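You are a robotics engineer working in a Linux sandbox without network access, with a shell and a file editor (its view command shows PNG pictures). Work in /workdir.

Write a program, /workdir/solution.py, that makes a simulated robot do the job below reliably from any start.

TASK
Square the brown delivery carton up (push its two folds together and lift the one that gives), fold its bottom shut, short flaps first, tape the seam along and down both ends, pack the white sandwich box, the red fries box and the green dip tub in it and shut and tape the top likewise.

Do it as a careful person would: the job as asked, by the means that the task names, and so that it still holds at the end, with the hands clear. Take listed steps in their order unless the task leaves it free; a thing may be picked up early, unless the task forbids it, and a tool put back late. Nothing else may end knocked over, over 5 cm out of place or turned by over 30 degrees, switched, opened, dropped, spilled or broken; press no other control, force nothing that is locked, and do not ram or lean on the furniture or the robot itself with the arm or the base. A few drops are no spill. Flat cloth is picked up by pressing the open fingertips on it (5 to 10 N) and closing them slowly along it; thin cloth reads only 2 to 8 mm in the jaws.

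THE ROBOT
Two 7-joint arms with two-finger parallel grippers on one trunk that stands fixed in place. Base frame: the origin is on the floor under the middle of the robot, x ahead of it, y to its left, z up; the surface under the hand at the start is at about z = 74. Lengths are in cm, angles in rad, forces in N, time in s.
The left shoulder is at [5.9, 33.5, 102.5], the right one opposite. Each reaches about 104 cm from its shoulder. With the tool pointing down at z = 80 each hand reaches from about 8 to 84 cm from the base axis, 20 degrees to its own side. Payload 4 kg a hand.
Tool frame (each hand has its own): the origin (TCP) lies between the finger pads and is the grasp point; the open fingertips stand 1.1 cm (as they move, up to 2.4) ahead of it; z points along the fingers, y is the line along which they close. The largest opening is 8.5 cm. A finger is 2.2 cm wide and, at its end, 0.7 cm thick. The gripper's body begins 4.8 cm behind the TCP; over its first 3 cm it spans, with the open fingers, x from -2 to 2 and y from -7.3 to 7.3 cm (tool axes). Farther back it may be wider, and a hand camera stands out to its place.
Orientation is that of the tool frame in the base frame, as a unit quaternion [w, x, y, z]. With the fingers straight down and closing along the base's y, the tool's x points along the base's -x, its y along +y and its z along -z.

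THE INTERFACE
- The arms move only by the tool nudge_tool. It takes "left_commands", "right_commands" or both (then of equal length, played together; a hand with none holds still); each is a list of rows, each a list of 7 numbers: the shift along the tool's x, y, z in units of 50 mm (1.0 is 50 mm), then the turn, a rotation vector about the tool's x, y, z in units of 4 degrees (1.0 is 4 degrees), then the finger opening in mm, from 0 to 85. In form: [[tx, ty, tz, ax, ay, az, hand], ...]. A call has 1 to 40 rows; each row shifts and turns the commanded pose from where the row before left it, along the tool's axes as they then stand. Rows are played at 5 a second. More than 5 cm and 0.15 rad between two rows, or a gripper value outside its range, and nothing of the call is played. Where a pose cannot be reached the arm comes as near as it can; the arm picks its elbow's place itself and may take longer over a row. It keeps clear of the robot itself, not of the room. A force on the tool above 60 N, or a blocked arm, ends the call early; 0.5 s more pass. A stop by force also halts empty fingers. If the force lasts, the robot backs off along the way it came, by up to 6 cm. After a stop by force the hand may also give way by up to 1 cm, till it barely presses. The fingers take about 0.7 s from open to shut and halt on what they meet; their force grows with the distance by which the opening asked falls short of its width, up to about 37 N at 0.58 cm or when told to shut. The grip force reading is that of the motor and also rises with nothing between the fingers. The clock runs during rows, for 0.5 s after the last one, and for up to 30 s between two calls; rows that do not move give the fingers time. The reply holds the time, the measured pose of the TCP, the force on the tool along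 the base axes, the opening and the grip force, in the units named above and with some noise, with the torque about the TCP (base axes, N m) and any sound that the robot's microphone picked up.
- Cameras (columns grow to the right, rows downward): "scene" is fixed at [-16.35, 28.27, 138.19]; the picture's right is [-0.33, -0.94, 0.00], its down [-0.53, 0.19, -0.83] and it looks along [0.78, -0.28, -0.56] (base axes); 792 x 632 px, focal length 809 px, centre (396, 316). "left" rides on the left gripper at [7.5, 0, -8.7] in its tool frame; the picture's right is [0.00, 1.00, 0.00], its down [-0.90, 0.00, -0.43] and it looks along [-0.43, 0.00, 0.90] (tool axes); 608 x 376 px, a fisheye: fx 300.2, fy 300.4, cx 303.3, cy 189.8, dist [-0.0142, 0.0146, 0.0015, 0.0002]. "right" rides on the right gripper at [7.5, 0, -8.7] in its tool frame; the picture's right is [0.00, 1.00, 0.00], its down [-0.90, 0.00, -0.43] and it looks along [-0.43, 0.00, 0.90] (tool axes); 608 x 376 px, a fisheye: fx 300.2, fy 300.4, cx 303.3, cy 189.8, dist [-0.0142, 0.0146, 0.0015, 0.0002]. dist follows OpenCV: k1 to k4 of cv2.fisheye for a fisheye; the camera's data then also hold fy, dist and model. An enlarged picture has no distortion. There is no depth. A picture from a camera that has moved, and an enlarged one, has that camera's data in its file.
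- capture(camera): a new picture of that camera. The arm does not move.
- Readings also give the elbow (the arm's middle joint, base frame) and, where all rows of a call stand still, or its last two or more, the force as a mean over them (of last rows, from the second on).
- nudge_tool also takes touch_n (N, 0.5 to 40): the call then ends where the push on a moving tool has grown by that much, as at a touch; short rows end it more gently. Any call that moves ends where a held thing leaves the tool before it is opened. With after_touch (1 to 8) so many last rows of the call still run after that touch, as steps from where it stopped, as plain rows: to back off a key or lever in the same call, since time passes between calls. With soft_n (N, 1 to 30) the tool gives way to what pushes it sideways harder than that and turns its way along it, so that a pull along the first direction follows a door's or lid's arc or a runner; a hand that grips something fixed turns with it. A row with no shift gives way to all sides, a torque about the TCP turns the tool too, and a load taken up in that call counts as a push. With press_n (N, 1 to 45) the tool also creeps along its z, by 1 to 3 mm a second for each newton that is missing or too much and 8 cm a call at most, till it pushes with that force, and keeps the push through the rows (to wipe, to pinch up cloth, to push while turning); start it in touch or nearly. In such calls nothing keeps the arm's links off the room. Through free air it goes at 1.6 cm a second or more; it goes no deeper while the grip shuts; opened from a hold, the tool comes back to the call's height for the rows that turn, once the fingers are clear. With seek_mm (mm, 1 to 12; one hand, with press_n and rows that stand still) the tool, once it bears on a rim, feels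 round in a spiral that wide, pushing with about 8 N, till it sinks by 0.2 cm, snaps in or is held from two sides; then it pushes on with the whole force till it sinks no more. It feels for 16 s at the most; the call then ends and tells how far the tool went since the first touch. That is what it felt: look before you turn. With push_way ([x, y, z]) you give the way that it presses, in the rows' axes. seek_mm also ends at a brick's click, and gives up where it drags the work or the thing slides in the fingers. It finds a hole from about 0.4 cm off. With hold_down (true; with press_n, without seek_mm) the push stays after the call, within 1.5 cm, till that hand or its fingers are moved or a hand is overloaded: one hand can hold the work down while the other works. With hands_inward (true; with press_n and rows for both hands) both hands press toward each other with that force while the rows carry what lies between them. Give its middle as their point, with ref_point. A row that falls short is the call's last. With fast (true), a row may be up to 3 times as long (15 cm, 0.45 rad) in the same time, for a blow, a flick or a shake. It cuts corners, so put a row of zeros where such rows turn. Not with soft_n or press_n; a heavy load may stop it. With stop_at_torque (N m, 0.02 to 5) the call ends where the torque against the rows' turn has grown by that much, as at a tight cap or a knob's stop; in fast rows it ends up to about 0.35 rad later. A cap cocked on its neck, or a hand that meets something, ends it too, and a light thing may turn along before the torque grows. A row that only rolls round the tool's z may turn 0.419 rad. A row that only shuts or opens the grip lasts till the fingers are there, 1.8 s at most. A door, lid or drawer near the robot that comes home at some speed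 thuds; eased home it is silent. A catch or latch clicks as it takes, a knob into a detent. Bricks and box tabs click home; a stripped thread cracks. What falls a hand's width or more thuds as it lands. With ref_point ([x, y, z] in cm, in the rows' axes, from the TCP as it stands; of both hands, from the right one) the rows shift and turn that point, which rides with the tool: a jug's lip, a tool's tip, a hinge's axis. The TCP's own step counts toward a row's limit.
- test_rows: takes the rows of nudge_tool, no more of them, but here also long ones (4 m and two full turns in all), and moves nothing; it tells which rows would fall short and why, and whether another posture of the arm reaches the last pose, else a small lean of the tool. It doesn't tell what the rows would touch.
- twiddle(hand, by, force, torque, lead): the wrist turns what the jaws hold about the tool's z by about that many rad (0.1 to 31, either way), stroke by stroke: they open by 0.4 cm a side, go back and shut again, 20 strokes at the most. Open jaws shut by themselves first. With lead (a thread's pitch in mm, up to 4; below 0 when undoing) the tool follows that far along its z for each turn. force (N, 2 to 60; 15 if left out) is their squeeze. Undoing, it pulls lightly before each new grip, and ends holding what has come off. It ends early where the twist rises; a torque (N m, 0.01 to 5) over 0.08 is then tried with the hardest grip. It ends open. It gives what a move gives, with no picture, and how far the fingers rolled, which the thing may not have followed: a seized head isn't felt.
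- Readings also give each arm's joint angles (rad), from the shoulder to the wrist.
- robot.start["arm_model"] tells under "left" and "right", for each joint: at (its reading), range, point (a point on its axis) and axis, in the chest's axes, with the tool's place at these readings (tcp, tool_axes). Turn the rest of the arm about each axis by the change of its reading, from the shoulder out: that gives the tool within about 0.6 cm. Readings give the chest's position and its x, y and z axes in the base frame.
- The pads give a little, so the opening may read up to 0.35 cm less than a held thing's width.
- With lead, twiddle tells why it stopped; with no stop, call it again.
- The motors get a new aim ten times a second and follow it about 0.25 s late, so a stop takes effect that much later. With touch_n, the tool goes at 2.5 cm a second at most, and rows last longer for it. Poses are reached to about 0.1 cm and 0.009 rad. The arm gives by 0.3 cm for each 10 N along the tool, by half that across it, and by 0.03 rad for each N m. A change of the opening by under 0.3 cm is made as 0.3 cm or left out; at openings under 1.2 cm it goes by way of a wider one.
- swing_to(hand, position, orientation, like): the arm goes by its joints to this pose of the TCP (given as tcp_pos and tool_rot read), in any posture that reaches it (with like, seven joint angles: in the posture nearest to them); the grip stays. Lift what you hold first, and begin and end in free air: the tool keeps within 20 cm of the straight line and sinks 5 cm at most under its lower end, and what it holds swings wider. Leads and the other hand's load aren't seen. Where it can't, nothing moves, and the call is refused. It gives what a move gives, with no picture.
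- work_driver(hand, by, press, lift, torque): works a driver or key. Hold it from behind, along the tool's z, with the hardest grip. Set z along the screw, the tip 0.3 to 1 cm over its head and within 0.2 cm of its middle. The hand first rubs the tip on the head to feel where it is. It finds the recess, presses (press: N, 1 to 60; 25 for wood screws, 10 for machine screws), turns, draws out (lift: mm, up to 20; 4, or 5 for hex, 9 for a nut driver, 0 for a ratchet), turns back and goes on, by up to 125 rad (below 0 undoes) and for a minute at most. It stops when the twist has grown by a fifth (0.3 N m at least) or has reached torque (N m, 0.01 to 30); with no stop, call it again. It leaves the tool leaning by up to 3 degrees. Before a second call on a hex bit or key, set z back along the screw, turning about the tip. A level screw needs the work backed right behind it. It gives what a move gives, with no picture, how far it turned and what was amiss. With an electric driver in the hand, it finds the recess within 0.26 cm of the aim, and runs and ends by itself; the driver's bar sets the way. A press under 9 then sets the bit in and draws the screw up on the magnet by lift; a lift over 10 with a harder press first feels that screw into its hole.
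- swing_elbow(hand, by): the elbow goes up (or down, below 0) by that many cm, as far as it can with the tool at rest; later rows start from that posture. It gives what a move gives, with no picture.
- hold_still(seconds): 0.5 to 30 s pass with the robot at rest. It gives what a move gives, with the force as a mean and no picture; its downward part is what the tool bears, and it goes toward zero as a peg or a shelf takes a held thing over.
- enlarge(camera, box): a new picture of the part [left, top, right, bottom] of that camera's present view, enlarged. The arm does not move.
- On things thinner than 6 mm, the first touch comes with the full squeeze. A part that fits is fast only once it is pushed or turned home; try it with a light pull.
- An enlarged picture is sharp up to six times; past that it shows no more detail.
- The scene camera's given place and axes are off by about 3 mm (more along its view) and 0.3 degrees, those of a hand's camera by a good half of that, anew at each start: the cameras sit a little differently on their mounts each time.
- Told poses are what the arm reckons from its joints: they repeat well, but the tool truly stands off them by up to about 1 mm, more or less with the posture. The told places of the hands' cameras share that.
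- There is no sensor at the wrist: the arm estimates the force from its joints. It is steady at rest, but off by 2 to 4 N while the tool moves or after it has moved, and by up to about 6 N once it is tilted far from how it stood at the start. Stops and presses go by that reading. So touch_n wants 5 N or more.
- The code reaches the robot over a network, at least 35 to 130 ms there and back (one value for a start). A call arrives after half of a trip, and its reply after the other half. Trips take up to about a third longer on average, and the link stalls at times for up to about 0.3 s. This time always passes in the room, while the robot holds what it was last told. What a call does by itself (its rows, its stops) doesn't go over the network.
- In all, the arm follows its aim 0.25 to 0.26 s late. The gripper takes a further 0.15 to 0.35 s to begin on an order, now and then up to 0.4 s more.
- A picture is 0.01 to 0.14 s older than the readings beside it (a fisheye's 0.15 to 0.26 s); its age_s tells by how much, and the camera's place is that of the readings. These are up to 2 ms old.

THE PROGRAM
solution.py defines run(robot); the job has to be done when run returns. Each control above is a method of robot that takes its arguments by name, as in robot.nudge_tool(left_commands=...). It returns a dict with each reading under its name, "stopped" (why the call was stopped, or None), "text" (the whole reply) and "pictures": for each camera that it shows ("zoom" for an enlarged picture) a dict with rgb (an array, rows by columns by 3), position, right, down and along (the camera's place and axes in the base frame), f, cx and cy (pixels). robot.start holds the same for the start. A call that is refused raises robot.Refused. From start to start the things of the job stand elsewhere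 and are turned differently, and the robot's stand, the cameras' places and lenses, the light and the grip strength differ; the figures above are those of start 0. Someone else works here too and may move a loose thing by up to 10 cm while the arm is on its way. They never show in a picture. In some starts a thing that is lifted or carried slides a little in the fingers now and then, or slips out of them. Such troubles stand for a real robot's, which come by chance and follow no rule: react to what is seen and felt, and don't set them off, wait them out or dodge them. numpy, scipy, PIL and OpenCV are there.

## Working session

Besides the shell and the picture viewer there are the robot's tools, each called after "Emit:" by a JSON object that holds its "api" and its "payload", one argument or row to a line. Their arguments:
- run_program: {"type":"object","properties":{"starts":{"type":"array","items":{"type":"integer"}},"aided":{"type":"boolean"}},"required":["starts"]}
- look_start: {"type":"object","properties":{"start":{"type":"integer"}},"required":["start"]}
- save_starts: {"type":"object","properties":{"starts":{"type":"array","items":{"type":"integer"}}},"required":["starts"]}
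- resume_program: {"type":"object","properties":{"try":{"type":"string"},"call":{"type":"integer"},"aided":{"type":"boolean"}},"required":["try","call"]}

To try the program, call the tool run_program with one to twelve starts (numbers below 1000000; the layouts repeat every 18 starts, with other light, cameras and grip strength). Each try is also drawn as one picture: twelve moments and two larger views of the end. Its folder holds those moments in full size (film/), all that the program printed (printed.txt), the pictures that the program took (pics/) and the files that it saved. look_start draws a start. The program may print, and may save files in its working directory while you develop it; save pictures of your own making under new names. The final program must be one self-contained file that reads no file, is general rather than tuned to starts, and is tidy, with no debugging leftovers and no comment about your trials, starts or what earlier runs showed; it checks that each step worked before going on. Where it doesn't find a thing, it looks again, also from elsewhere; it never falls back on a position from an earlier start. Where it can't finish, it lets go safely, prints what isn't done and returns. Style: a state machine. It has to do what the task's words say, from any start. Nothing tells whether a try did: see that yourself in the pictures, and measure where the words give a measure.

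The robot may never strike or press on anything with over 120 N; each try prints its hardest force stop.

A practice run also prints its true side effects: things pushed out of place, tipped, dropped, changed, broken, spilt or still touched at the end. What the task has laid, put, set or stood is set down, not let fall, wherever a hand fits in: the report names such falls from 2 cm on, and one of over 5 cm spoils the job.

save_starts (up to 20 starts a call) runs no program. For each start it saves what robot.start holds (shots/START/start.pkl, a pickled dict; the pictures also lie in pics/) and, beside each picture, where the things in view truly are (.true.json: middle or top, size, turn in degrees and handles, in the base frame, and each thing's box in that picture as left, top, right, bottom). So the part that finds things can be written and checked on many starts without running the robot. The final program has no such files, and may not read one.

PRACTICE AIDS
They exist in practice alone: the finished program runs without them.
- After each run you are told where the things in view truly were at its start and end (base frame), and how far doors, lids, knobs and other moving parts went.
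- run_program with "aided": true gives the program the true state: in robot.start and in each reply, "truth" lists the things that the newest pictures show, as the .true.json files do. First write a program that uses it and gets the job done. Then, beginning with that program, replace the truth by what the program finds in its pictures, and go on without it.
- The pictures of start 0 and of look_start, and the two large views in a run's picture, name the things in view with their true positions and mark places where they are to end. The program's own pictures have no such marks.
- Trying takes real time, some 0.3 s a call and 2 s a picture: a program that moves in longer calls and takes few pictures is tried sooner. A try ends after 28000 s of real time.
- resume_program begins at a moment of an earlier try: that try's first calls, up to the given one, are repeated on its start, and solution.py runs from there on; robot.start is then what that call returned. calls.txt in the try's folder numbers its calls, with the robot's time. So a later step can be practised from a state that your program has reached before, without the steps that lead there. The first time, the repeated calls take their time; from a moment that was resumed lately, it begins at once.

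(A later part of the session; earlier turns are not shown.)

```bash
cd /workdir && cat src/10_geometry.py src/20_arms.py
```

```text
"""Square a flat carton, tape its bottom, turn it over, pack it and tape its top.

Lengths are in cm, angles in degrees, finger openings in mm. The carton's own axes are x along its
length (to the robot's right), y away from the robot and z up from the table.
"""
from collections import Counter, namedtuple
from itertools import product

import cv2
import numpy as np
from scipy.spatial.transform import Rotation

X, Y, Z = np.eye(3)
HANDS = ('left', 'right')
SIDE = {'left': -1, 'right': 1}
SHOULDER = {'left': np.array([5.9, 33.5, 102.5]), 'right': np.array([5.9, -33.5, 102.5])}
TABLE = 74.0
WRIST = 31.0                    # from the TCP back to the wrist's centre
REACH = 70.0                    # from the shoulder to the wrist's centre

HALF_LENGTH, HALF_WIDTH = 12.4, 8.9     # the carton, outside
HALF_WALL, FLAP = 5.05, 8.5
MIDDLE = (8.9, 13.6, 8.9, 5.3)  # height of the walls' middle after 0 to 3 quarter turns
LYING, BOTTOM_UP, ON_ITS_SIDE, UPRIGHT = range(4)
FLOOR = 0.8                     # of the carton, inside
BOARD = 1.2                     # thickness of the board under the food

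SANDWICH, FRIES, TUB = 'sandwich box', 'fries box', 'dip tub'
SIZE = {SANDWICH: (13.5, 5.6, 4.3), FRIES: (10.5, 5.4, 4.0), TUB: (5.2, 5.2, 3.8)}

# The tape gun as it lies: origin at the roll's middle, x from the handle to the nose, z up.
GUN_HEIGHT = 3.0
GUN_GRIP = np.array([-10.0, -2.8, 0.0])
ROLLER, ROLLER_RADIUS = np.array([10.5, -6.0, 0.0]), 1.2


class Trouble(Exception):
    """A step did not work."""


# ---------------------------------------------------------------------------------------- geometry

def vec(x, y, z):
    return np.array([x, y, z], float)


def unit(v):
    return v / np.linalg.norm(v)


def cos_sin(angle):
    return np.cos(np.radians(angle)), np.sin(np.radians(angle))


def heading(v):
    return np.degrees(np.arctan2(v[1], v[0]))


def wrap(angle, period=360):
    return (angle + period / 2) % period - period / 2


def rot(axis, angle):
    return Rotation.from_rotvec(unit(axis) * np.radians(angle)).as_matrix()


def turn_between(first, second):
    """Rotation vector (rad), in the axes of the first orientation, that leads to the second."""
    return Rotation.from_matrix(first.T @ second).as_rotvec()


def aimed(along, camera):
    """Tool axes with the fingers along one direction and the camera toward another."""
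    z = unit(along)
    x = unit(camera - (camera @ z) * z)
    return np.column_stack([x, np.cross(z, x), z])


def excess(value):
    return np.maximum(value, 0)


def outside(points, half_x, half_y):
    """Distance of points, given in a rectangle's axes, from its outline; below 0 inside."""
    dx, dy = np.abs(points[..., 0]) - half_x, np.abs(points[..., 1]) - half_y
    return np.hypot(excess(dx), excess(dy)) + np.minimum(np.maximum(dx, dy), 0)


class Pose(namedtuple('Pose', 'p R grip', defaults=[None])):
    """A place and axes, with the finger opening if they are a tool's."""

    @staticmethod
    def on_table(x, y, yaw, height=0.0):
        return Pose(vec(x, y, TABLE + height), rot(Z, yaw))

    @property
    def yaw(self):
        return heading(self.R[:, 0])

    @property
    def wrist(self):
        return self.p - WRIST * self.R[:, 2]

    def __matmul__(self, other):
        return Pose(self.point(other.p), self.R @ other.R, other.grip)

    def inverse(self):
        return Pose(-self.R.T @ self.p, self.R.T)

    def point(self, local):
        return self.p + np.asarray(local) @ self.R.T

    def local(self, point):
        return (point - self.p) @ self.R

    def moved(self, shift):
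        return self._replace(p=self.p + shift)

    def opened(self, grip):
        return self._replace(grip=grip)

    def toward(self, other, share):
        turn = Rotation.from_rotvec(share * turn_between(self.R, other.R)).as_matrix()
        return Pose(self.p + share * (other.p - self.p), self.R @ turn, other.grip)

    def gap(self, other):
        """Distance and angle to another pose."""
        return np.linalg.norm(other.p - self.p), np.degrees(np.linalg.norm(turn_between(self.R, other.R)))


def stretch(hand, pose):
    return np.linalg.norm(pose.wrist - SHOULDER[hand])


def within_reach(hand, pose, reach=REACH - 3):
    """The pose, drawn level toward the shoulder as far as the arm needs."""
    arm = pose.wrist - SHOULDER[hand]
    level = np.hypot(arm[0], arm[1])
    spare = np.sqrt(max(reach ** 2 - arm[2] ** 2, 900))
    return pose.moved(-excess(level - spare) / level * vec(arm[0], arm[1], 0))
# -------------------------------------------------------------------------------------------- arms

class Arms:
    """Moves the hands through absolute poses and keeps the newest readings."""

    def __init__(self, robot):
        self.robot = robot
        self.reading = robot.start
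        self.aim = {hand: self.pose(hand).opened(min(85.0, 10 * self.width(hand))) for hand in HANDS}
        self.carrying = dict.fromkeys(HANDS)
        self.heard = ''

    def pose(self, hand):
        w, x, y, z = self.reading[hand + '_tool_rot']
        return Pose(np.array(self.reading[hand + '_tcp_pos'], float), Rotation.from_quat([x, y, z, w]).as_matrix())

    def force(self, hand):
        return np.array(self.reading[hand + '_ft_force'], float)

    def width(self, hand):
        return self.reading[hand + '_width']

    def lag(self, hand):
        """How far a load keeps the tool from its aim."""
        return self.pose(hand).p - self.aim[hand].p

    def settle(self, *hands):
        """Take the measured poses for the aims."""
        for hand in hands:
            self.aim[hand] = self.pose(hand).opened(self.aim[hand].grip)

    def wait(self, seconds):
        self.reading = self.robot.hold_still(seconds=seconds)

    def move(self, step=3.0, turn=8.0, hold=0, touch=None, **ways):
        """Lead hands through a pose or a list of poses each. Tells whether a touch ended the move."""
        rows = self._rows({hand: [way] if isinstance(way, Pose) else way for hand, way in ways.items()}, step, turn)
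        rows += rows[-1:] * hold
        self.heard = ''
        while rows:
            batch, rows = rows[:40], rows[40:]
            stop = self._play(batch, touch)
            if stop and 'left the tool' not in stop:
                if touch and 'touch' in stop:
                    return True
                raise Trouble(f'an arm was stopped: {stop}')
            for hand, thing in self.carrying.items():
                if thing and (self.width(hand) < 1.0 or stop and hand in stop):
                    self.carrying[hand] = None
                    raise Trouble(f'the {thing} slipped out of the fingers')
            if stop:
                rows = batch[self._nearest(batch) + 1:] + rows
            if rows and any(self.aim[hand].gap(goal)[0] > 4.9 or self.aim[hand].gap(goal)[1] > 8.5
                            for hand, goal in rows[0].items()):
                rows[:1] = self._rows({hand: [goal] for hand, goal in rows[0].items()}, step, turn)
        return False

    def shift(self, step=3.0, **shifts):
        self.move(step=step, **{hand: self.aim[hand].moved(shift) for hand, shift in shifts.items()})

    def set_fingers(self, hand, opening):
        self.move(hold=3, **{hand: self.aim[hand].opened(opening)})

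    def travel(self, rise=0.0, **goals):
        """Go through free air, over an arc that high, and come to rest."""
        self.move(step=4.0, hold=2, **{hand: self._sweep(hand, goal, rise) for hand, goal in goals.items()})
        for hand, goal in goals.items():
            distance, angle = self.pose(hand).gap(goal)
            if distance > 1.2 or angle > 5:
                self._swing(hand, goal)
        self.settle(*goals)

    def _sweep(self, hand, goal, rise):
        """Poses on the way to the goal that keep the wrist's last joint away from its ends."""
        def split(pose):
            axis = np.cross(-Z, pose.R[:, 2])
            tilt = axis / (np.linalg.norm(axis) + 1e-9) * np.arccos(np.clip(-pose.R[2, 2], -1, 1))
            spin = heading(Rotation.from_rotvec(-tilt).apply(pose.R[:, 0]))
            return tilt, spin, heading(pose.wrist - SHOULDER[hand])

        start = self.aim[hand]
        joints = self.reading[hand + '_joint angles']
        (tilt0, spin0, arm0), (tilt1, spin1, arm1) = split(start), split(goal)
        rolled = arm0 + np.degrees(joints[4] + joints[6])
        spin0, spin1 = rolled + wrap(spin0 - rolled), arm1 + wrap(spin1 - arm1)
        way = []
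        for share in np.linspace(0, 1, 7)[1:-1]:
            tilt = Rotation.from_rotvec(tilt0 + share * (tilt1 - tilt0)).as_matrix()
            axes = tilt @ rot(Z, spin0 + share * (spin1 - spin0)) @ aimed(-Z, X)
            place = start.p + share * (goal.p - start.p) + rise * np.sin(np.pi * share) * Z
            way.append(within_reach(hand, Pose(place, axes, goal.grip), REACH - 1))
        return way + [goal]

    def _swing(self, hand, goal):
        x, y, z, w = Rotation.from_matrix(goal.R).as_quat()
        usual = [-np.radians(heading(goal.wrist - SHOULDER[hand])), 0.7, 0.0, 1.4, 0.0, 0.9, 0.0]
        self.reading = self.robot.swing_to(hand=hand, position=goal.p.tolist(), orientation=[w, x, y, z], like=usual)
        if self.pose(hand).gap(goal)[0] > 1.5:
            raise Trouble(f'the {hand} arm does not get there')

    def _rows(self, ways, step, turn):
        """The ways cut into steps that the robot accepts, the same number for each hand."""
        rows, last = [], {hand: self.aim[hand] for hand in ways}
        for index in range(max(map(len, ways.values()))):
            goals = {hand: way[min(index, len(way) - 1)] for hand, way in ways.items()}
            goals = {hand: goal.opened(last[hand].grip) if goal.grip is None else goal for hand, goal in goals.items()}
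            need = max(max(np.array(last[hand].gap(goal)) / (step, turn)) for hand, goal in goals.items())
            count = max(1, int(np.ceil(need - 1e-6)))
            rows += [{hand: last[hand].toward(goal, k / count) for hand, goal in goals.items()}
                     for k in range(1, count + 1)]
            last = goals
        return rows

    def _nearest(self, rows):
        return int(np.argmin([sum(self.pose(hand).gap(goal)[0] for hand, goal in row.items()) for row in rows]))

    def _play(self, rows, touch):
        order = {'touch_n': touch} if touch else {}
        for hand in rows[0]:
            commands = order[hand + '_commands'] = []
            for row in rows:
                last, self.aim[hand] = self.aim[hand], row[hand]
                turn = turn_between(last.R, row[hand].R) / np.radians(4)
                commands.append([*map(float, (*last.local(row[hand].p) / 5, *turn, row[hand].grip))])
        self.reading = self.robot.nudge_tool(**order)
        text, stop = self.reading['text'], self.reading['stopped']
        self.heard += ' '.join(line for line in text.splitlines() if line.startswith('heard'))
        self.settle(*(hand for hand in HANDS if f'{hand} hand out of reach' in text))
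        if stop:
            self.settle(*(HANDS if 'measured one' in stop else rows[0]))
        return stop
```

```bash
cd /workdir && cat src/40_poses.py dev/p1.py
```

```text
# ---------------------------------------------------------------- tool poses, in the carton's axes

def fingertips(axes, point, corner):
    """Shut fingers with one corner or edge of their end at the point."""
    return Pose(point - axes @ vec(1.1 * corner[0], 0.7 * corner[1], 2.3), axes, 0)


def pushing(axes, point, push):
    """Shut fingers with the part of their end that leads a push at the point."""
    return fingertips(axes, point, np.clip(8 * push @ axes, -1, 1))


def at_fold(side, x, z, lean, tilt=25):
    """A fingertip's corner against the left (-1) or right (1) end of the carton as it is squared."""
    return fingertips(rot(X, tilt) @ rot(Y, side * lean) @ aimed(-Z, Y), vec(x, 0, z), (-1, -side))


def turner(middle, roll, gap):
    """Both left fingertips on the left wall, the hand rolled toward the robot about the carton's length."""
    c, s = cos_sin(55)
    inward = rot(X, roll) @ -Z
    axes = aimed(c * X + s * inward, -X)
    return Pose(middle - (HALF_LENGTH + gap) * X - axes @ vec(-1.1, 0, 1.87), axes, 60)


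def pivot(middle, tilt, gap):
    """One right fingertip's corner on the right wall, for the carton to turn about."""
    axes = rot(X, tilt) @ rot(Y, 28) @ aimed(-Z, X) @ rot(Z, 12)
    return pushing(axes, middle + (HALF_LENGTH + gap) * X, -X)


def at_short_flap(side, deck, angle):
    """Shut fingers behind a short flap that is folded in by the angle."""
    c, s = cos_sin(angle)
    along, push = vec(-side * s, 0, c), vec(-side * c, 0, -s)
    lean, tilt = np.interp(angle, [0, 60, 130], [12, 18, 12]), np.interp(angle, [0, 90], [28, 17])
    axes = rot(X, tilt) @ rot(Y, side * lean) @ aimed(-Z, side * X)
    return pushing(axes, vec(side * 12.15, 1.2, deck - 0.6) + 6.3 * along - 0.2 * push, push)


def on_short_flaps(deck, height):
    """Open fingers with a tip over each short flap, beside the far wall."""
    axes = rot(X, 12) @ aimed(-Z, Y)
    return Pose(vec(0, 5.7, deck + height) - 1.1 * axes[:, 2], axes, 85)


def at_long_flap(side, deck, angle, grip, back=0.0):
    """Fingers astride the left end of the near (-1) or far (1) long flap, folded in by the angle."""
    c, s = cos_sin(angle)
    along = vec(0, -side * s, c)
    place = vec(-11.8 - back, side * 8.7, deck - 0.2) + 6.6 * along
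    return Pose(place, aimed(X - 0.27 * along, along), grip)


def on_long_flaps(deck, height):
    """Open fingers with a tip over each long flap."""
    axes = rot(Y, -40) @ aimed(-Z, X)
    return Pose(vec(-4, 0, deck + height) - axes @ vec(-1.1, 0, 1.1), axes, 85)


def beside_seam(deck, height):
    """Shut fingers on the far flap, out of the tape gun's way."""
    axes = rot(Z, -32) @ rot(Y, -47) @ aimed(-Z, X)
    return pushing(axes, vec(-6.5, 6.2, deck + height), -Z)


def facing_gun(deck):
    """The left camera level, looking along the seam."""
    return Pose(vec(-13, 0, deck + 13), aimed(X - 0.1 * Z, Z), 85)


def watching(side, deck):
    """A camera on the carton from beyond one of its ends."""
    return Pose(vec(side * 18.5, -4, deck + 6), rot(X, 28) @ rot(Y, side * 18) @ aimed(-Z, side * X), 85)


def taping(x, z, lean):
    """The gun over the seam with its roller at the place, the handle leaning leftward by the angle."""
    axes = rot(Y, -lean) @ np.column_stack([-Z, X, -Y])
    return Pose(vec(x, 0, z) - axes @ ROLLER, axes)


def gun_grip(skew=0.0):
    """The tool on the handle, in the gun's axes."""
    return Pose(GUN_GRIP, rot(Z, skew) @ aimed(X - Z, -X))


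def food_grip(name, pitch, roll=0.0, skew=0.0):
    """The tool on a piece of food, in its axes: origin under its middle, x along its length."""
    along = 0.0 if name == TUB else min(0.18 * pitch - 2.2, 0.0)
    axes = rot(Z, skew) @ rot(X, roll) @ rot(Y, -pitch) @ aimed(-Z, X)
    return Pose(vec(along, 0, SIZE[name][2] - 0.8), axes)


def key_poses(turns):
    """The poses that stretch the arms most while the carton stands with one of its ends up."""
    deck, middle = MIDDLE[turns] + 5.3, vec(0, 0, MIDDLE[turns])
    poses = [('left', turner(middle, -30, 3)), ('left', at_short_flap(-1, deck, 130)),
             ('left', at_long_flap(1, deck, 0, 0)), ('left', at_long_flap(-1, deck, 0, 0, 7)),
             ('left', on_long_flaps(deck, 8)), ('left', beside_seam(deck, 3)),
             ('right', pivot(middle, 35, 3)), ('right', at_short_flap(1, deck, -20)),
             ('right', on_short_flaps(deck, 8))]
    poses += [('right', taping(x, deck + z, lean) @ gun_grip()) for x, z, lean in ((17, -1, -20), (-14, -5, 58))]
    if turns == UPRIGHT:
        poses.append(('right', Pose(vec(4, -1, deck + 10), rot(X, 8) @ aimed(-Z, Y))))
    return poses


class Bench:
    """The free part of the table, and the choice of places on it."""

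    SPOTS = [vec(-23.5, y, 0) for y in (-3, 1, 5, 9)]   # beside the carton, for handing food on

    def __init__(self, flat, edge, food):
        self.flat, self.edge = flat, edge
        points = np.array([place.p for place in food.values()])
        row = np.linalg.svd(points[:, :2] - points[:, :2].mean(0))[2][0]
        self.board = Pose.on_table(*points[:, :2].mean(0), heading(row))

    def room(self, points):
        """Clearance from the table's edge, from the board and from what stands behind and right of the flat."""
        flat = self.flat.local(points)
        return np.minimum.reduce([self.edge.local(points)[..., 1], outside(self.board.local(points), 14.3, 9.3),
                                  18.5 - flat[..., 1], 31 - flat[..., 0]])

    def squaring_shift(self):
        """How far the flat has to go to the right for the left hand to keep off the board."""
        hand = np.array([vec(x, y, 0) for x in range(-26, -11, 2) for y in (-9, -4, 2)])
        for shift in range(0, 10):
            if outside(self.board.local(self.flat.point(hand + shift * X)), 14.3, 9.3).min() > 0:
                return shift
        return 10

    def work_place(self, turns, food, with_spot=False):
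        """Where the carton stands best for both arms."""
        x, y, yaw = (a.ravel() for a in np.meshgrid(np.arange(40., 80), np.arange(-40., 15), np.arange(-110., -20, 3)))
        c, s = cos_sin(yaw)

        def placed(p):
            return np.stack([x + c * p[0] - s * p[1], y + s * p[0] + c * p[1], np.full_like(x, TABLE + p[2])], -1)

        def tightest(middle, half_x, half_y):
            ring = [middle + vec(i * half_x, j * half_y, 0) for i, j in product((-1, 0, 1), repeat=2) if i or j]
            return np.min([self.room(placed(point)) for point in ring], 0)

        cost = 0.002 * (yaw + 65) ** 2 + 3 * excess(3.5 - tightest(0 * X, HALF_LENGTH, HALF_WIDTH)) ** 2
        for hand, pose in key_poses(turns):
            own, other = (np.linalg.norm(placed(pose.wrist) - SHOULDER[h], axis=1)
                          for h in (HANDS if hand == 'left' else HANDS[::-1]))
            cost += 0.1 * excess(own - 62) ** 2 + 2 * excess(own - 68) ** 2
            cost += 0.3 * excess(34 - own) ** 2 + 0.3 * excess(28 - other) ** 2
        for place in food.values():
            dx, dy = place.p[0] - x, place.p[1] - y
            distance = outside(np.stack([c * dx + s * dy, c * dy - s * dx], -1), HALF_LENGTH, HALF_WIDTH)
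            cost += excess(14 - distance) ** 2
        if with_spot:
            cost += 2 * excess(2.5 - np.max([tightest(spot, 2.8, 6.8) for spot in self.SPOTS], 0)) ** 2
        best = cost.argmin()
        return Pose.on_table(x[best], y[best], yaw[best])

    def spot(self, box):
        """The freest place beside the carton for a piece of food, its length across the carton."""
        ring = np.array([vec(2.8 * i, 6.8 * j, 0) for i, j in product((-1, 0, 1), repeat=2)])
        best = max(self.SPOTS, key=lambda spot: min(self.room(box.point(spot + ring)).min(), 4) - 0.02 * abs(spot[1]))
        return box @ Pose(best, rot(Z, 90))


def choose_grip(hand, name, place, box, for_packing):
    """The most upright grip within reach, as the food's place (turned to suit) and the tool on it; or None."""
    if name == TUB:
        turns, pitches, rolls, skews = range(0, 360, 15), [36] if for_packing else [15, 25, 36, 45], [0], [0]
    elif for_packing:
        turns, pitches, rolls, skews = (0, 180), (5, 0, 10, 15), (0, -4, 4, -8, 8), [0]
    else:
        turns, pitches, rolls, skews = (0, 180), range(0, 41, 5), range(-28, 29, 4), (0, -12, 12)
    body = np.array([vec(9.8, 0, -8.4), vec(-5.4, 0, -10), vec(0, 7.4, -5), vec(0, -7.4, -5), vec(-4.5, 0, -18)])
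    options = []
    for turn, pitch, roll, skew in product(turns, pitches, rolls, skews):
        turned = place @ Pose(0 * X, rot(Z, turn))
        grip = food_grip(name, pitch, roll, skew)
        tool = turned @ grip
        reach = stretch(hand, tool.moved(2 * Z))
        spin = abs(wrap(tool.yaw - heading(tool.wrist - SHOULDER[hand])))
        if 27 < reach < REACH and spin < 145:
            crowding = excess(2.5 - outside(box.local(tool.point(body)), HALF_LENGTH, HALF_WIDTH).min())
            cost = (0.3 * abs(pitch - 5) + abs(roll) + 0.6 * abs(skew) + 0.03 * spin + 8 * crowding
                    + excess(reach - 66) ** 2 / 2 + excess(36 - reach))
            options.append((cost, turned, grip, pitch))
    return min(options, key=lambda option: option[0])[1:] if options else None
import json,time
np.set_printoptions(precision=1,suppress=True,linewidth=200)
L=json.load(open('dev/layouts.json')); E=json.load(open('dev/edges.json'))
NAMES={SANDWICH:'white sandwich box',FRIES:'red fries box',TUB:'green dip tub'}
def layout(s):
    l=L[str(s)]; c=l['brown delivery carton']; flat=Pose.on_table(*c['centre'][:2],c['yaw'])
    a,d=E[str(s)]; cc,ss=cos_sin(a+90); edge=Pose.on_table(d*cc,d*ss,a)
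    food={k:Pose.on_table(*l[n]['centre'][:2],l[n]['yaw'],BOARD) for k,n in NAMES.items()}
    return flat,edge,food
if __name__=='__main__':
  for s in range(18):
    flat,edge,food=layout(s); b=Bench(flat,edge,food)
    w1=b.work_place(BOTTOM_UP,food)
    far=[k for k in food if not choose_grip('right',k,food[k],w1,True)]
    w3=b.work_place(UPRIGHT,food,bool(far))
    o=f'{s:2d} sh{b.squaring_shift():2d}'
    for t,w in ((1,w1),(3,w3)):
        r=[stretch(h,w@p) for h,p in key_poses(t)]
        ring=np.array([vec(i*12.4,j*8.9,0) for i in(-1,0,1) for j in (-1,0,1)])
        cross=np.linalg.norm((w@key_poses(t)[10][1]).wrist-SHOULDER['left'])
        o+=f' |{w.p[:2]} {w.yaw:.0f} max {max(r):.0f}@{np.argmax(r)} min {min(r):.0f} room {b.room(w.point(ring)).min():.1f} x{cross:.0f} food {min(outside(w.local(f.p),12.4,8.9) for f in food.values()):.0f}'
    sp=b.spot(w3); ring=np.array([vec(6.8*i,2.8*j,0) for i in(-1,0,1) for j in (-1,0,1)])
    o+=f' spot{sp.p[:2]} {b.room(sp.point(ring)).min():.1f}'
    for k in food:
        h='left' if k in far else 'right'; g=choose_grip(h,k,food[k],w3,k not in far)
        if g is None: o+=f' {k[0]}:NONE'; continue
        t=g[0]@g[1]; z=g[1].R[:,2]
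        o+=f' {k[0]}:{h[0]} p{g[2]} r{np.degrees(np.arcsin(g[1].R[2,1])):.0f} {stretch(h,t):.0f}'
    print(o)
```

```bash
cd /workdir && cat dev/lib.py
```

```text
import numpy as np, json, time
import cv2
from scipy.spatial.transform import Rotation as Rot, Slerp
np.set_printoptions(precision=2, suppress=True, linewidth=160)
UP = np.array([0., 0., 1.])
LOGF = open('log.txt', 'w')
def log(*a):
    print(*a, file=LOGF); LOGF.flush()
def unit(v):
    v = np.asarray(v, float); return v / np.linalg.norm(v)
def rot(axis, deg):
    return Rot.from_rotvec(unit(axis) * np.radians(deg)).as_matrix()
def frame(z, x=None, y=None):
    z = unit(z)
    if x is not None:
        x = unit(np.asarray(x, float) - np.dot(x, z) * z); y = np.cross(z, x)
    else:
        y = unit(np.asarray(y, float) - np.dot(y, z) * z); x = np.cross(y, z)
    return np.column_stack([x, y, z])
def q2m(q): return Rot.from_quat([q[1], q[2], q[3], q[0]]).as_matrix()
def m2q(R):
    q = Rot.from_matrix(R).as_quat(); return [float(q[3]), float(q[0]), float(q[1]), float(q[2])]
def ang(Ra, Rb): return np.linalg.norm(Rot.from_matrix(Ra.T @ Rb).as_rotvec())

class Bot:
    def __init__(s, robot):
        s.r = robot; s.last = robot.start; s.truth = {}; s.n = 0
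        s.cmd = {}; s.grip = {}; s.basis = np.eye(3); s.org = np.zeros(3)
        s.take(robot.start)
        if 'left_tcp_pos' not in robot.start:
            s.take(robot.hold_still(seconds=0.5))
        for h in ('left', 'right'):
            s.sync(h); s.grip[h] = min(85., max(0., s.last[h + '_width'] * 10))
    def take(s, r):
        if 'left_tcp_pos' in r: s.last = r
        for t in r.get('truth', []) or []: s.truth[t['name'].replace('brown delivery carton', 'C')] = t
        return r
    def pose(s, h): return np.array(s.last[h + '_tcp_pos'], float), q2m(s.last[h + '_tool_rot'])
    def force(s, h): return np.array(s.last[h + '_ft_force'], float)
    def sync(s, h): s.cmd[h] = s.pose(h)
    def report(s, tag='', hands=('left', 'right')):
        o = f"[{s.n}] {tag}"
        B = s.basis
        f = lambda v, n=1: '(' + ' '.join(f'{x:.{n}f}' for x in v) + ')'
        for h in hands:
            p, R = s.pose(h)
            o += f" |{h[0]} p{f((p - s.org) @ B)} e{f((p - s.cmd[h][0]) @ B)} a{np.degrees(ang(R, s.cmd[h][1])):.0f} F{f(s.force(h) @ B)} M{f(np.array(s.last[h+'_moment']) @ B, 2)} w{s.last[h + '_width']}"
        if s.last.get('stopped'): o += ' STOP ' + str(s.last['stopped'])[10:70]
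        log(o)
    def move(s, left=None, right=None, step=3.0, turn=8.0, tag='', hold=0, **kw):
        """each hand: list of (p, R[, grip]); both lists of equal length"""
        ways = {h: w for h, w in (('left', left), ('right', right)) if w is not None}
        for h in ways:
            if isinstance(ways[h], tuple): ways[h] = [ways[h]]
        n = max(len(w) for w in ways.values())
        seq = {h: [] for h in ways}
        cur = {h: (*s.cmd[h], s.grip[h]) for h in ways}
        for i in range(n):
            goal = {}
            k = 1
            for h, w in ways.items():
                g = w[min(i, len(w) - 1)]
                p = cur[h][0] if g[0] is None else np.asarray(g[0], float)
                R = cur[h][1] if g[1] is None else g[1]
                goal[h] = (p, R, g[2] if len(g) > 2 else cur[h][2])
                k = max(k, int(np.ceil(np.linalg.norm(p - cur[h][0]) / step - 1e-6)), int(np.ceil(np.degrees(ang(cur[h][1], R)) / turn - 1e-6)))
            for h in ways:
                p0, R0, _ = cur[h]; p1, R1, g = goal[h]
                rv = Rot.from_matrix(R0.T @ R1).as_rotvec()
                for j in range(1, k + 1):
                    seq[h].append((p0 + (p1 - p0) * j / k, R0 @ Rot.from_rotvec(rv * j / k).as_matrix(), g))
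                cur[h] = goal[h]
        for h in ways: seq[h] += [seq[h][-1]] * hold
        total = len(next(iter(seq.values())))
        for a in range(0, total, 40):
            args = dict(kw)
            for h in ways:
                p, R = s.cmd[h]; rows = []
                for p1, R1, g in seq[h][a:a + 40]:
                    rows.append([float(v) for v in (*(R.T @ (p1 - p) / 5), *(Rot.from_matrix(R.T @ R1).as_rotvec() / np.radians(4)), g)])
                    p, R = p1, R1
                s.cmd[h] = (p, R); s.grip[h] = g
                args[h + '_commands'] = rows
            r = s.take(s.r.nudge_tool(**args)); s.n += 1
            s.report(tag, ways)
            extra = [l for l in r['text'].split('\n') if not l.startswith(('time_s', 'left_', 'right_', 'chest', 'left joints', 'right joints', 'stop'))]
            if extra: log('   +', extra)
            for h in ways:
                if h + ' hand out of reach' in r['text']: s.sync(h)
            if r['stopped'] or 'press_n' in kw or 'soft_n' in kw:
                for h in (s.cmd if 'measured one' in str(r['stopped']) else ways): s.sync(h)
            if r['stopped']: break
        return r
    def swing(s, h, p, R, like=None):
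        kw = {} if like is None else dict(like=[float(x) for x in like])
        r = s.take(s.r.swing_to(hand=h, position=[float(x) for x in p], orientation=m2q(R), **kw)); s.n += 1
        s.cmd[h] = (np.array(p, float), R); s.report('swing', [h]); s.sync(h)
        log('   q', s.last[h + '_joint angles'])
        return r
    def wait(s, t=0.5, tag='wait'):
        r = s.take(s.r.hold_still(seconds=t)); s.n += 1; s.report(tag); return r
    def cap(s, cam='scene'):
        r = s.take(s.r.capture(camera=cam)); s.n += 1; return r['pictures'][cam]
    def zoom(s, cam, box):
        r = s.take(s.r.enlarge(camera=cam, box=[int(x) for x in box])); s.n += 1; return r['pictures']['zoom']
    def look(s, p, size=40, cam='scene'):
        pic = s.r.start['pictures'].get(cam) if cam == 'scene' else None
        if pic is None:
            if not hasattr(s, 'scene'): s.scene = s.cap('scene')
            pic = s.scene
        c = project(pic, p); r = pic['f'] * size / 2 / np.linalg.norm(p - pic['position'])
        c = np.clip(c, [r * 1.25, r], [792 - r * 1.25, 632 - r])
        return s.zoom(cam, [max(0, c[0] - r * 1.25), max(0, c[1] - r), min(792, c[0] + r * 1.25), min(632, c[1] + r)])
    def state(s):
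        o = ''
        for k, t in s.truth.items():
            if 'now' in t and (abs(t['now']) > 1.5) and 'back wall' not in k and 'right wall' not in k: o += f" {''.join(w[0] if w != 'back' else 'K' for w in k.split()[1:])}={t['now']}"
        c = s.truth.get('C')
        if c: o += f" C={c['centre']} yaw={c.get('yaw')} tilt={c.get('tilt')}"
        log('   truth', o)

def axis_rot(a, t):
    K = np.array([[0, -a[2], a[1]], [a[2], 0, -a[0]], [-a[1], a[0], 0]])
    return np.eye(3) + np.sin(t) * K + (1 - np.cos(t)) * K @ K
def rotvec(R):
    w = np.array([R[2, 1] - R[1, 2], R[0, 2] - R[2, 0], R[1, 0] - R[0, 1]]) / 2
    s, c = np.linalg.norm(w), (np.trace(R) - 1) / 2
    if s < 1e-3 and c < 0: return Rot.from_matrix(R).as_rotvec()
    return w * (np.arctan2(s, c) / s if s > 1e-9 else 1.)
class Kin:
    def __init__(s, start, h):
        m = start['arm_model'][h]
        C = np.array(start['chest axes']).T; c = np.array(start['chest position'])
        s.at = np.array(m['at']); s.lim = np.array(m['range'])
        s.pt = np.array(m['point']) @ C.T + c
        s.ax = np.array([unit(C @ a) for a in m['axis']])
        s.tcp = C @ m['tcp'] + c
        U, _, V = np.linalg.svd(C @ np.array(m['tool_axes']).T); s.R = U @ V
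    def fk(s, q):
        R = np.eye(3); t = np.zeros(3); P = []; A = []
        for p, a, d in zip(s.pt, s.ax, q - s.at):
            P.append(R @ p + t); A.append(R @ a)
            Q = axis_rot(a, d); t = t + R @ (p - Q @ p); R = R @ Q
        return R @ s.tcp + t, R @ s.R, np.array(P), np.array(A)
    def ik(s, p, R, q, iters=60, margin=0.05):
        q = np.array(q, float)
        for _ in range(iters):
            p0, R0, P, A = s.fk(q)
            e = np.r_[(p - p0) / 30, rotvec(R @ R0.T)]
            if np.linalg.norm(e) < 1e-3: break
            J = np.vstack([np.cross(A, p0 - P).T / 30, A.T])
            free = np.ones(7)
            for _ in range(2):
                Jf = J * free
                dq = Jf.T @ np.linalg.solve(Jf @ Jf.T + 2e-3 * np.eye(6), e)
                hit = ((q <= s.lim[:, 0] + margin) & (dq < 0)) | ((q >= s.lim[:, 1] - margin) & (dq > 0))
                if not hit.any(): break
                free[hit] = 0
            q = np.clip(q + dq * min(1, .4 / np.abs(dq).max()), s.lim[:, 0] + margin, s.lim[:, 1] - margin)
        return q, np.linalg.norm(e)
def postures(kin, h, p, R, n=24, seed=0):
    rng = np.random.default_rng(seed); out = []
    for i in range(n):
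        q0 = np.array([rng.uniform(-1.2, 1.2), rng.uniform(.3, 1.3), rng.uniform(-1.5, 1.5), rng.uniform(.8, 2), rng.uniform(-1.5, 1.5), rng.uniform(-1.5, 1.5), rng.uniform(-2.5, 2.5)])
        q, e = kin.ik(p, R, q0)
        if e < 3e-3:
            P = kin.fk(q)[2]
            room = np.minimum(q - kin.lim[:, 0], kin.lim[:, 1] - q)
            out.append((np.minimum(room, .7).sum() + .02 * min(P[3][2] - 74, 55), q, P[3]))
    return sorted(out, key=lambda o: -o[0])

def project(pic, P):
    d = np.asarray(P, float) - pic['position']
    x, y, z = d @ pic['right'], d @ pic['down'], d @ pic['along']
    if pic.get('model') == 'fisheye':
        r = np.hypot(x, y) + 1e-9; t = np.arctan2(r, z); k = pic['dist']; t2 = t * t
        s = t * (1 + t2 * (k[0] + t2 * (k[1] + t2 * (k[2] + t2 * k[3])))) / r
        px = np.stack([pic['cx'] + pic['f'] * x * s, pic['cy'] + pic['fy'] * y * s], -1)
        px[t > 1.1] = -1e4
        return px
    z = np.where(z > 1e-3, z, 1e-3)
    return np.stack([pic['cx'] + pic['f'] * x / z, pic['cy'] + pic['f'] * y / z], -1)
def ray(pic, px):
    px = np.asarray(px, float)
    x = (px[..., 0] - pic['cx']) / pic['f']; y = (px[..., 1] - pic['cy']) / pic.get('fy', pic['f'])
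    z = np.ones_like(x)
    if pic.get('model') == 'fisheye':
        r = np.hypot(x, y) + 1e-9; t = r.copy(); k = pic['dist']
        for _ in range(8):
            t2 = t * t; t = r / (1 + t2 * (k[0] + t2 * (k[1] + t2 * (k[2] + t2 * k[3]))))
        x, y, z = x * np.sin(t) / r, y * np.sin(t) / r, np.cos(t)
    d = x[..., None] * pic['right'] + y[..., None] * pic['down'] + z[..., None] * pic['along']
    return d / np.linalg.norm(d, axis=-1, keepdims=True)
def hit(pic, px, z):
    d = ray(pic, px); return pic['position'] + d * ((z - pic['position'][2]) / d[..., 2])[..., None]
def rectify(pic, o, a, b, ra, rb, res):
    """picture of the plane o + s a + t b; columns along a, rows along b"""
    s, t = np.meshgrid(np.arange(ra[0], ra[1], res), np.arange(rb[0], rb[1], res))
    px = project(pic, o + s[..., None] * a + t[..., None] * b).astype(np.float32)
    return cv2.remap(np.ascontiguousarray(pic['rgb']), px[..., 0], px[..., 1], cv2.INTER_LINEAR)

def kins():
    import pickle
    st = pickle.load(open('/workdir/shots/0/start.pkl', 'rb'))
    return {h: Kin(st, h) for h in ('left', 'right')}
KIN = kins()
def follow(kin, q, poses):
    """track poses from q with a pull toward the joints' middles; returns worst error, least room, last q"""
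    worst = 0; room = 9
    mid = np.array([0, .7, 0, 1.4, 0, 0, 0])
    for p, R in poses:
        for _ in range(2):
            span = (kin.lim[:, 1] - kin.lim[:, 0]) / 2
            x = (q - kin.lim.mean(1)) / span
            q, e = kin.ik(p, R, q - .15 * x ** 5 * span, iters=12)
        worst = max(worst, e); room = min(room, np.minimum(q - kin.lim[:, 0], kin.lim[:, 1] - q).min())
    return worst, room, q
def dense(way, step=4., turn=10.):
    out = [way[0][:2]]
    for w in way[1:]:
        p0, R0 = out[-1]; rv = rotvec(R0.T @ w[1])
        k = int(max(1, np.ceil(np.linalg.norm(w[0] - p0) / step), np.ceil(np.degrees(np.linalg.norm(rv)) / turn)))
        out += [(p0 + (w[0] - p0) * j / k, R0 @ Rot.from_rotvec(rv * j / k).as_matrix()) for j in range(1, k + 1)]
    return out
def best_posture(h, way, near=None, n=16):
    kin = KIN[h]; way = dense(way); best = None
    for sc, q, el in postures(kin, h, *way[0], n=n):
        if q[1] < 0 or el[2] < 100: continue
        e, room, q1 = follow(kin, q, way)
        side = el[1] * (1 if h == 'left' else -1)
        score = min(room, .45) - 20 * e + .002 * min(side, 45) - (0 if near is None else .02 * np.abs(q - near).sum())
        if best is None or score > best[0]: best = (score, q, e, room, q1)
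    return best
def tip_pose(R, corner, push, L=2.3, half=(1.1, .7)):
    """TCP such that the closed fingertips' lowest leading corner lies at corner"""
    cs = np.array([R @ [sx * half[0], sy * half[1], L] for sx in (1, -1) for sy in (1, -1)])
    c = cs[np.argmax(cs @ (push - .05 * UP))]
    return corner - c
def heading(deg): return np.array([np.cos(np.radians(deg)), np.sin(np.radians(deg)), 0.])
def cs(deg): return np.cos(np.radians(deg)), np.sin(np.radians(deg))
GRIP = np.array([-9.5, -2.8, 0]); ROLLER = np.array([10.5, -6, 0])
def gun_tool(tilt): c, s = cs(tilt); return frame([s, 0, -c], x=[-c, 0, -s])
def gun_pose(p, d, lean, tilt=45):
    zg = np.cross(UP, d); G = rot(zg, lean) @ np.column_stack([-UP, -d, zg])
    return (p + G @ (GRIP - ROLLER), G @ gun_tool(tilt))
def squeeze_pose(c, u, side, beta, mid, phi, half=12.4, ahead=1.87):
    """side -1: left wall, +1: right wall; the box has turned by phi about u from the middle of its quarter turn"""
    n = -side * u; m = rot(u, mid + phi) @ -UP; cb, sb = cs(beta)
    z = cb * n + sb * m; x = sb * n - cb * m
    R = frame(z, x=x if beta < 45 else -x)
    return (c + side * half * u - ahead * z - 1.1 * (sb * n - cb * m), R)
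def go(b, h, way):
    s = best_posture(h, way, np.array(b.last[h + '_joint angles'])); log('plan', h, s and np.array(s[2:4]))
    b.swing(h, *way[0][:2], like=s[1])
def touch_pose(R, point, push, L=2.3, half=(1.1, .7)):
    """TCP such that the closed fingertips' leading corner or edge lies at point"""
    k = R.T @ push
    return (point - R @ [half[0] * np.clip(k[0] * 8, -1, 1), half[1] * np.clip(k[1] * 8, -1, 1), L], R, 0)
def boxpose(b):
    t = b.truth; l, r = np.array(t['C left wall']['centre']), np.array(t['C right wall']['centre'])
    return (l + r) / 2, np.degrees(np.arctan2(*(r - l)[1::-1]))
def setframe(b):
    c, yaw = boxpose(b); u = heading(yaw); v = np.cross(UP, u)
    b.org = np.array([c[0], c[1], c[2] + 5.3]); b.basis = np.column_stack([u, v, UP]); log('frame', b.org, yaw)
    return b.org.copy(), u, v
def fits(b, h, way):
    p, R = b.cmd[h]; rows = []
    for w in dense([b.cmd[h]] + list(way), 60, 60)[1:][:40]:
        rows.append([float(x) for x in (*(R.T @ (w[0] - p) / 5), *(rotvec(R.T @ w[1]) / np.radians(4)), b.grip[h])]); p, R = w[:2]
    r = b.r.test_rows(**{h + '_commands': rows}); b.n += 1
    bad = r.get(h + ' hand would fall short'); log('test', h, str(bad)[:200])
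    return not bad
def chain(b, h, q1, n=2):
    q0 = np.array(b.last[h + '_joint angles'])
    for k in range(1, n + 1):
        q = q0 + (q1 - q0) * k / n; p, R = KIN[h].fk(q)[:2]; log('via', p); b.swing(h, p, R, like=q)

def glide(b, h, way, **kw):
    """straight to way[0], turning the way that the joints would"""
    kin = KIN[h]; q0 = np.array(b.last[h + '_joint angles']); best = None
    for q7 in (-2.5, 0, 2.5):
        q, e = kin.ik(*way[0][:2], np.r_[q0[0], .8, np.clip(q0[2], -1.2, 0) , 1.4, .4, .9, q7])
        if e > 3e-3 or q[5] < 0: continue
        e, room, _ = follow(kin, q, dense(way))
        if best is None or room - 20 * e > best[0]: best = (room - 20 * e, q)
    q1 = best[1]; log('glide', best)
    p0, R0 = b.cmd[h]; path = [(p0 + (way[0][0] - p0) * f, kin.fk(q0 + (q1 - q0) * f)[1]) for f in (.25, .5, .75)] + [way[0]]
    fits(b, h, path + list(way[1:])); b.move(**{h: path}, step=4, **kw); log('   q', b.last[h + '_joint angles'])
```

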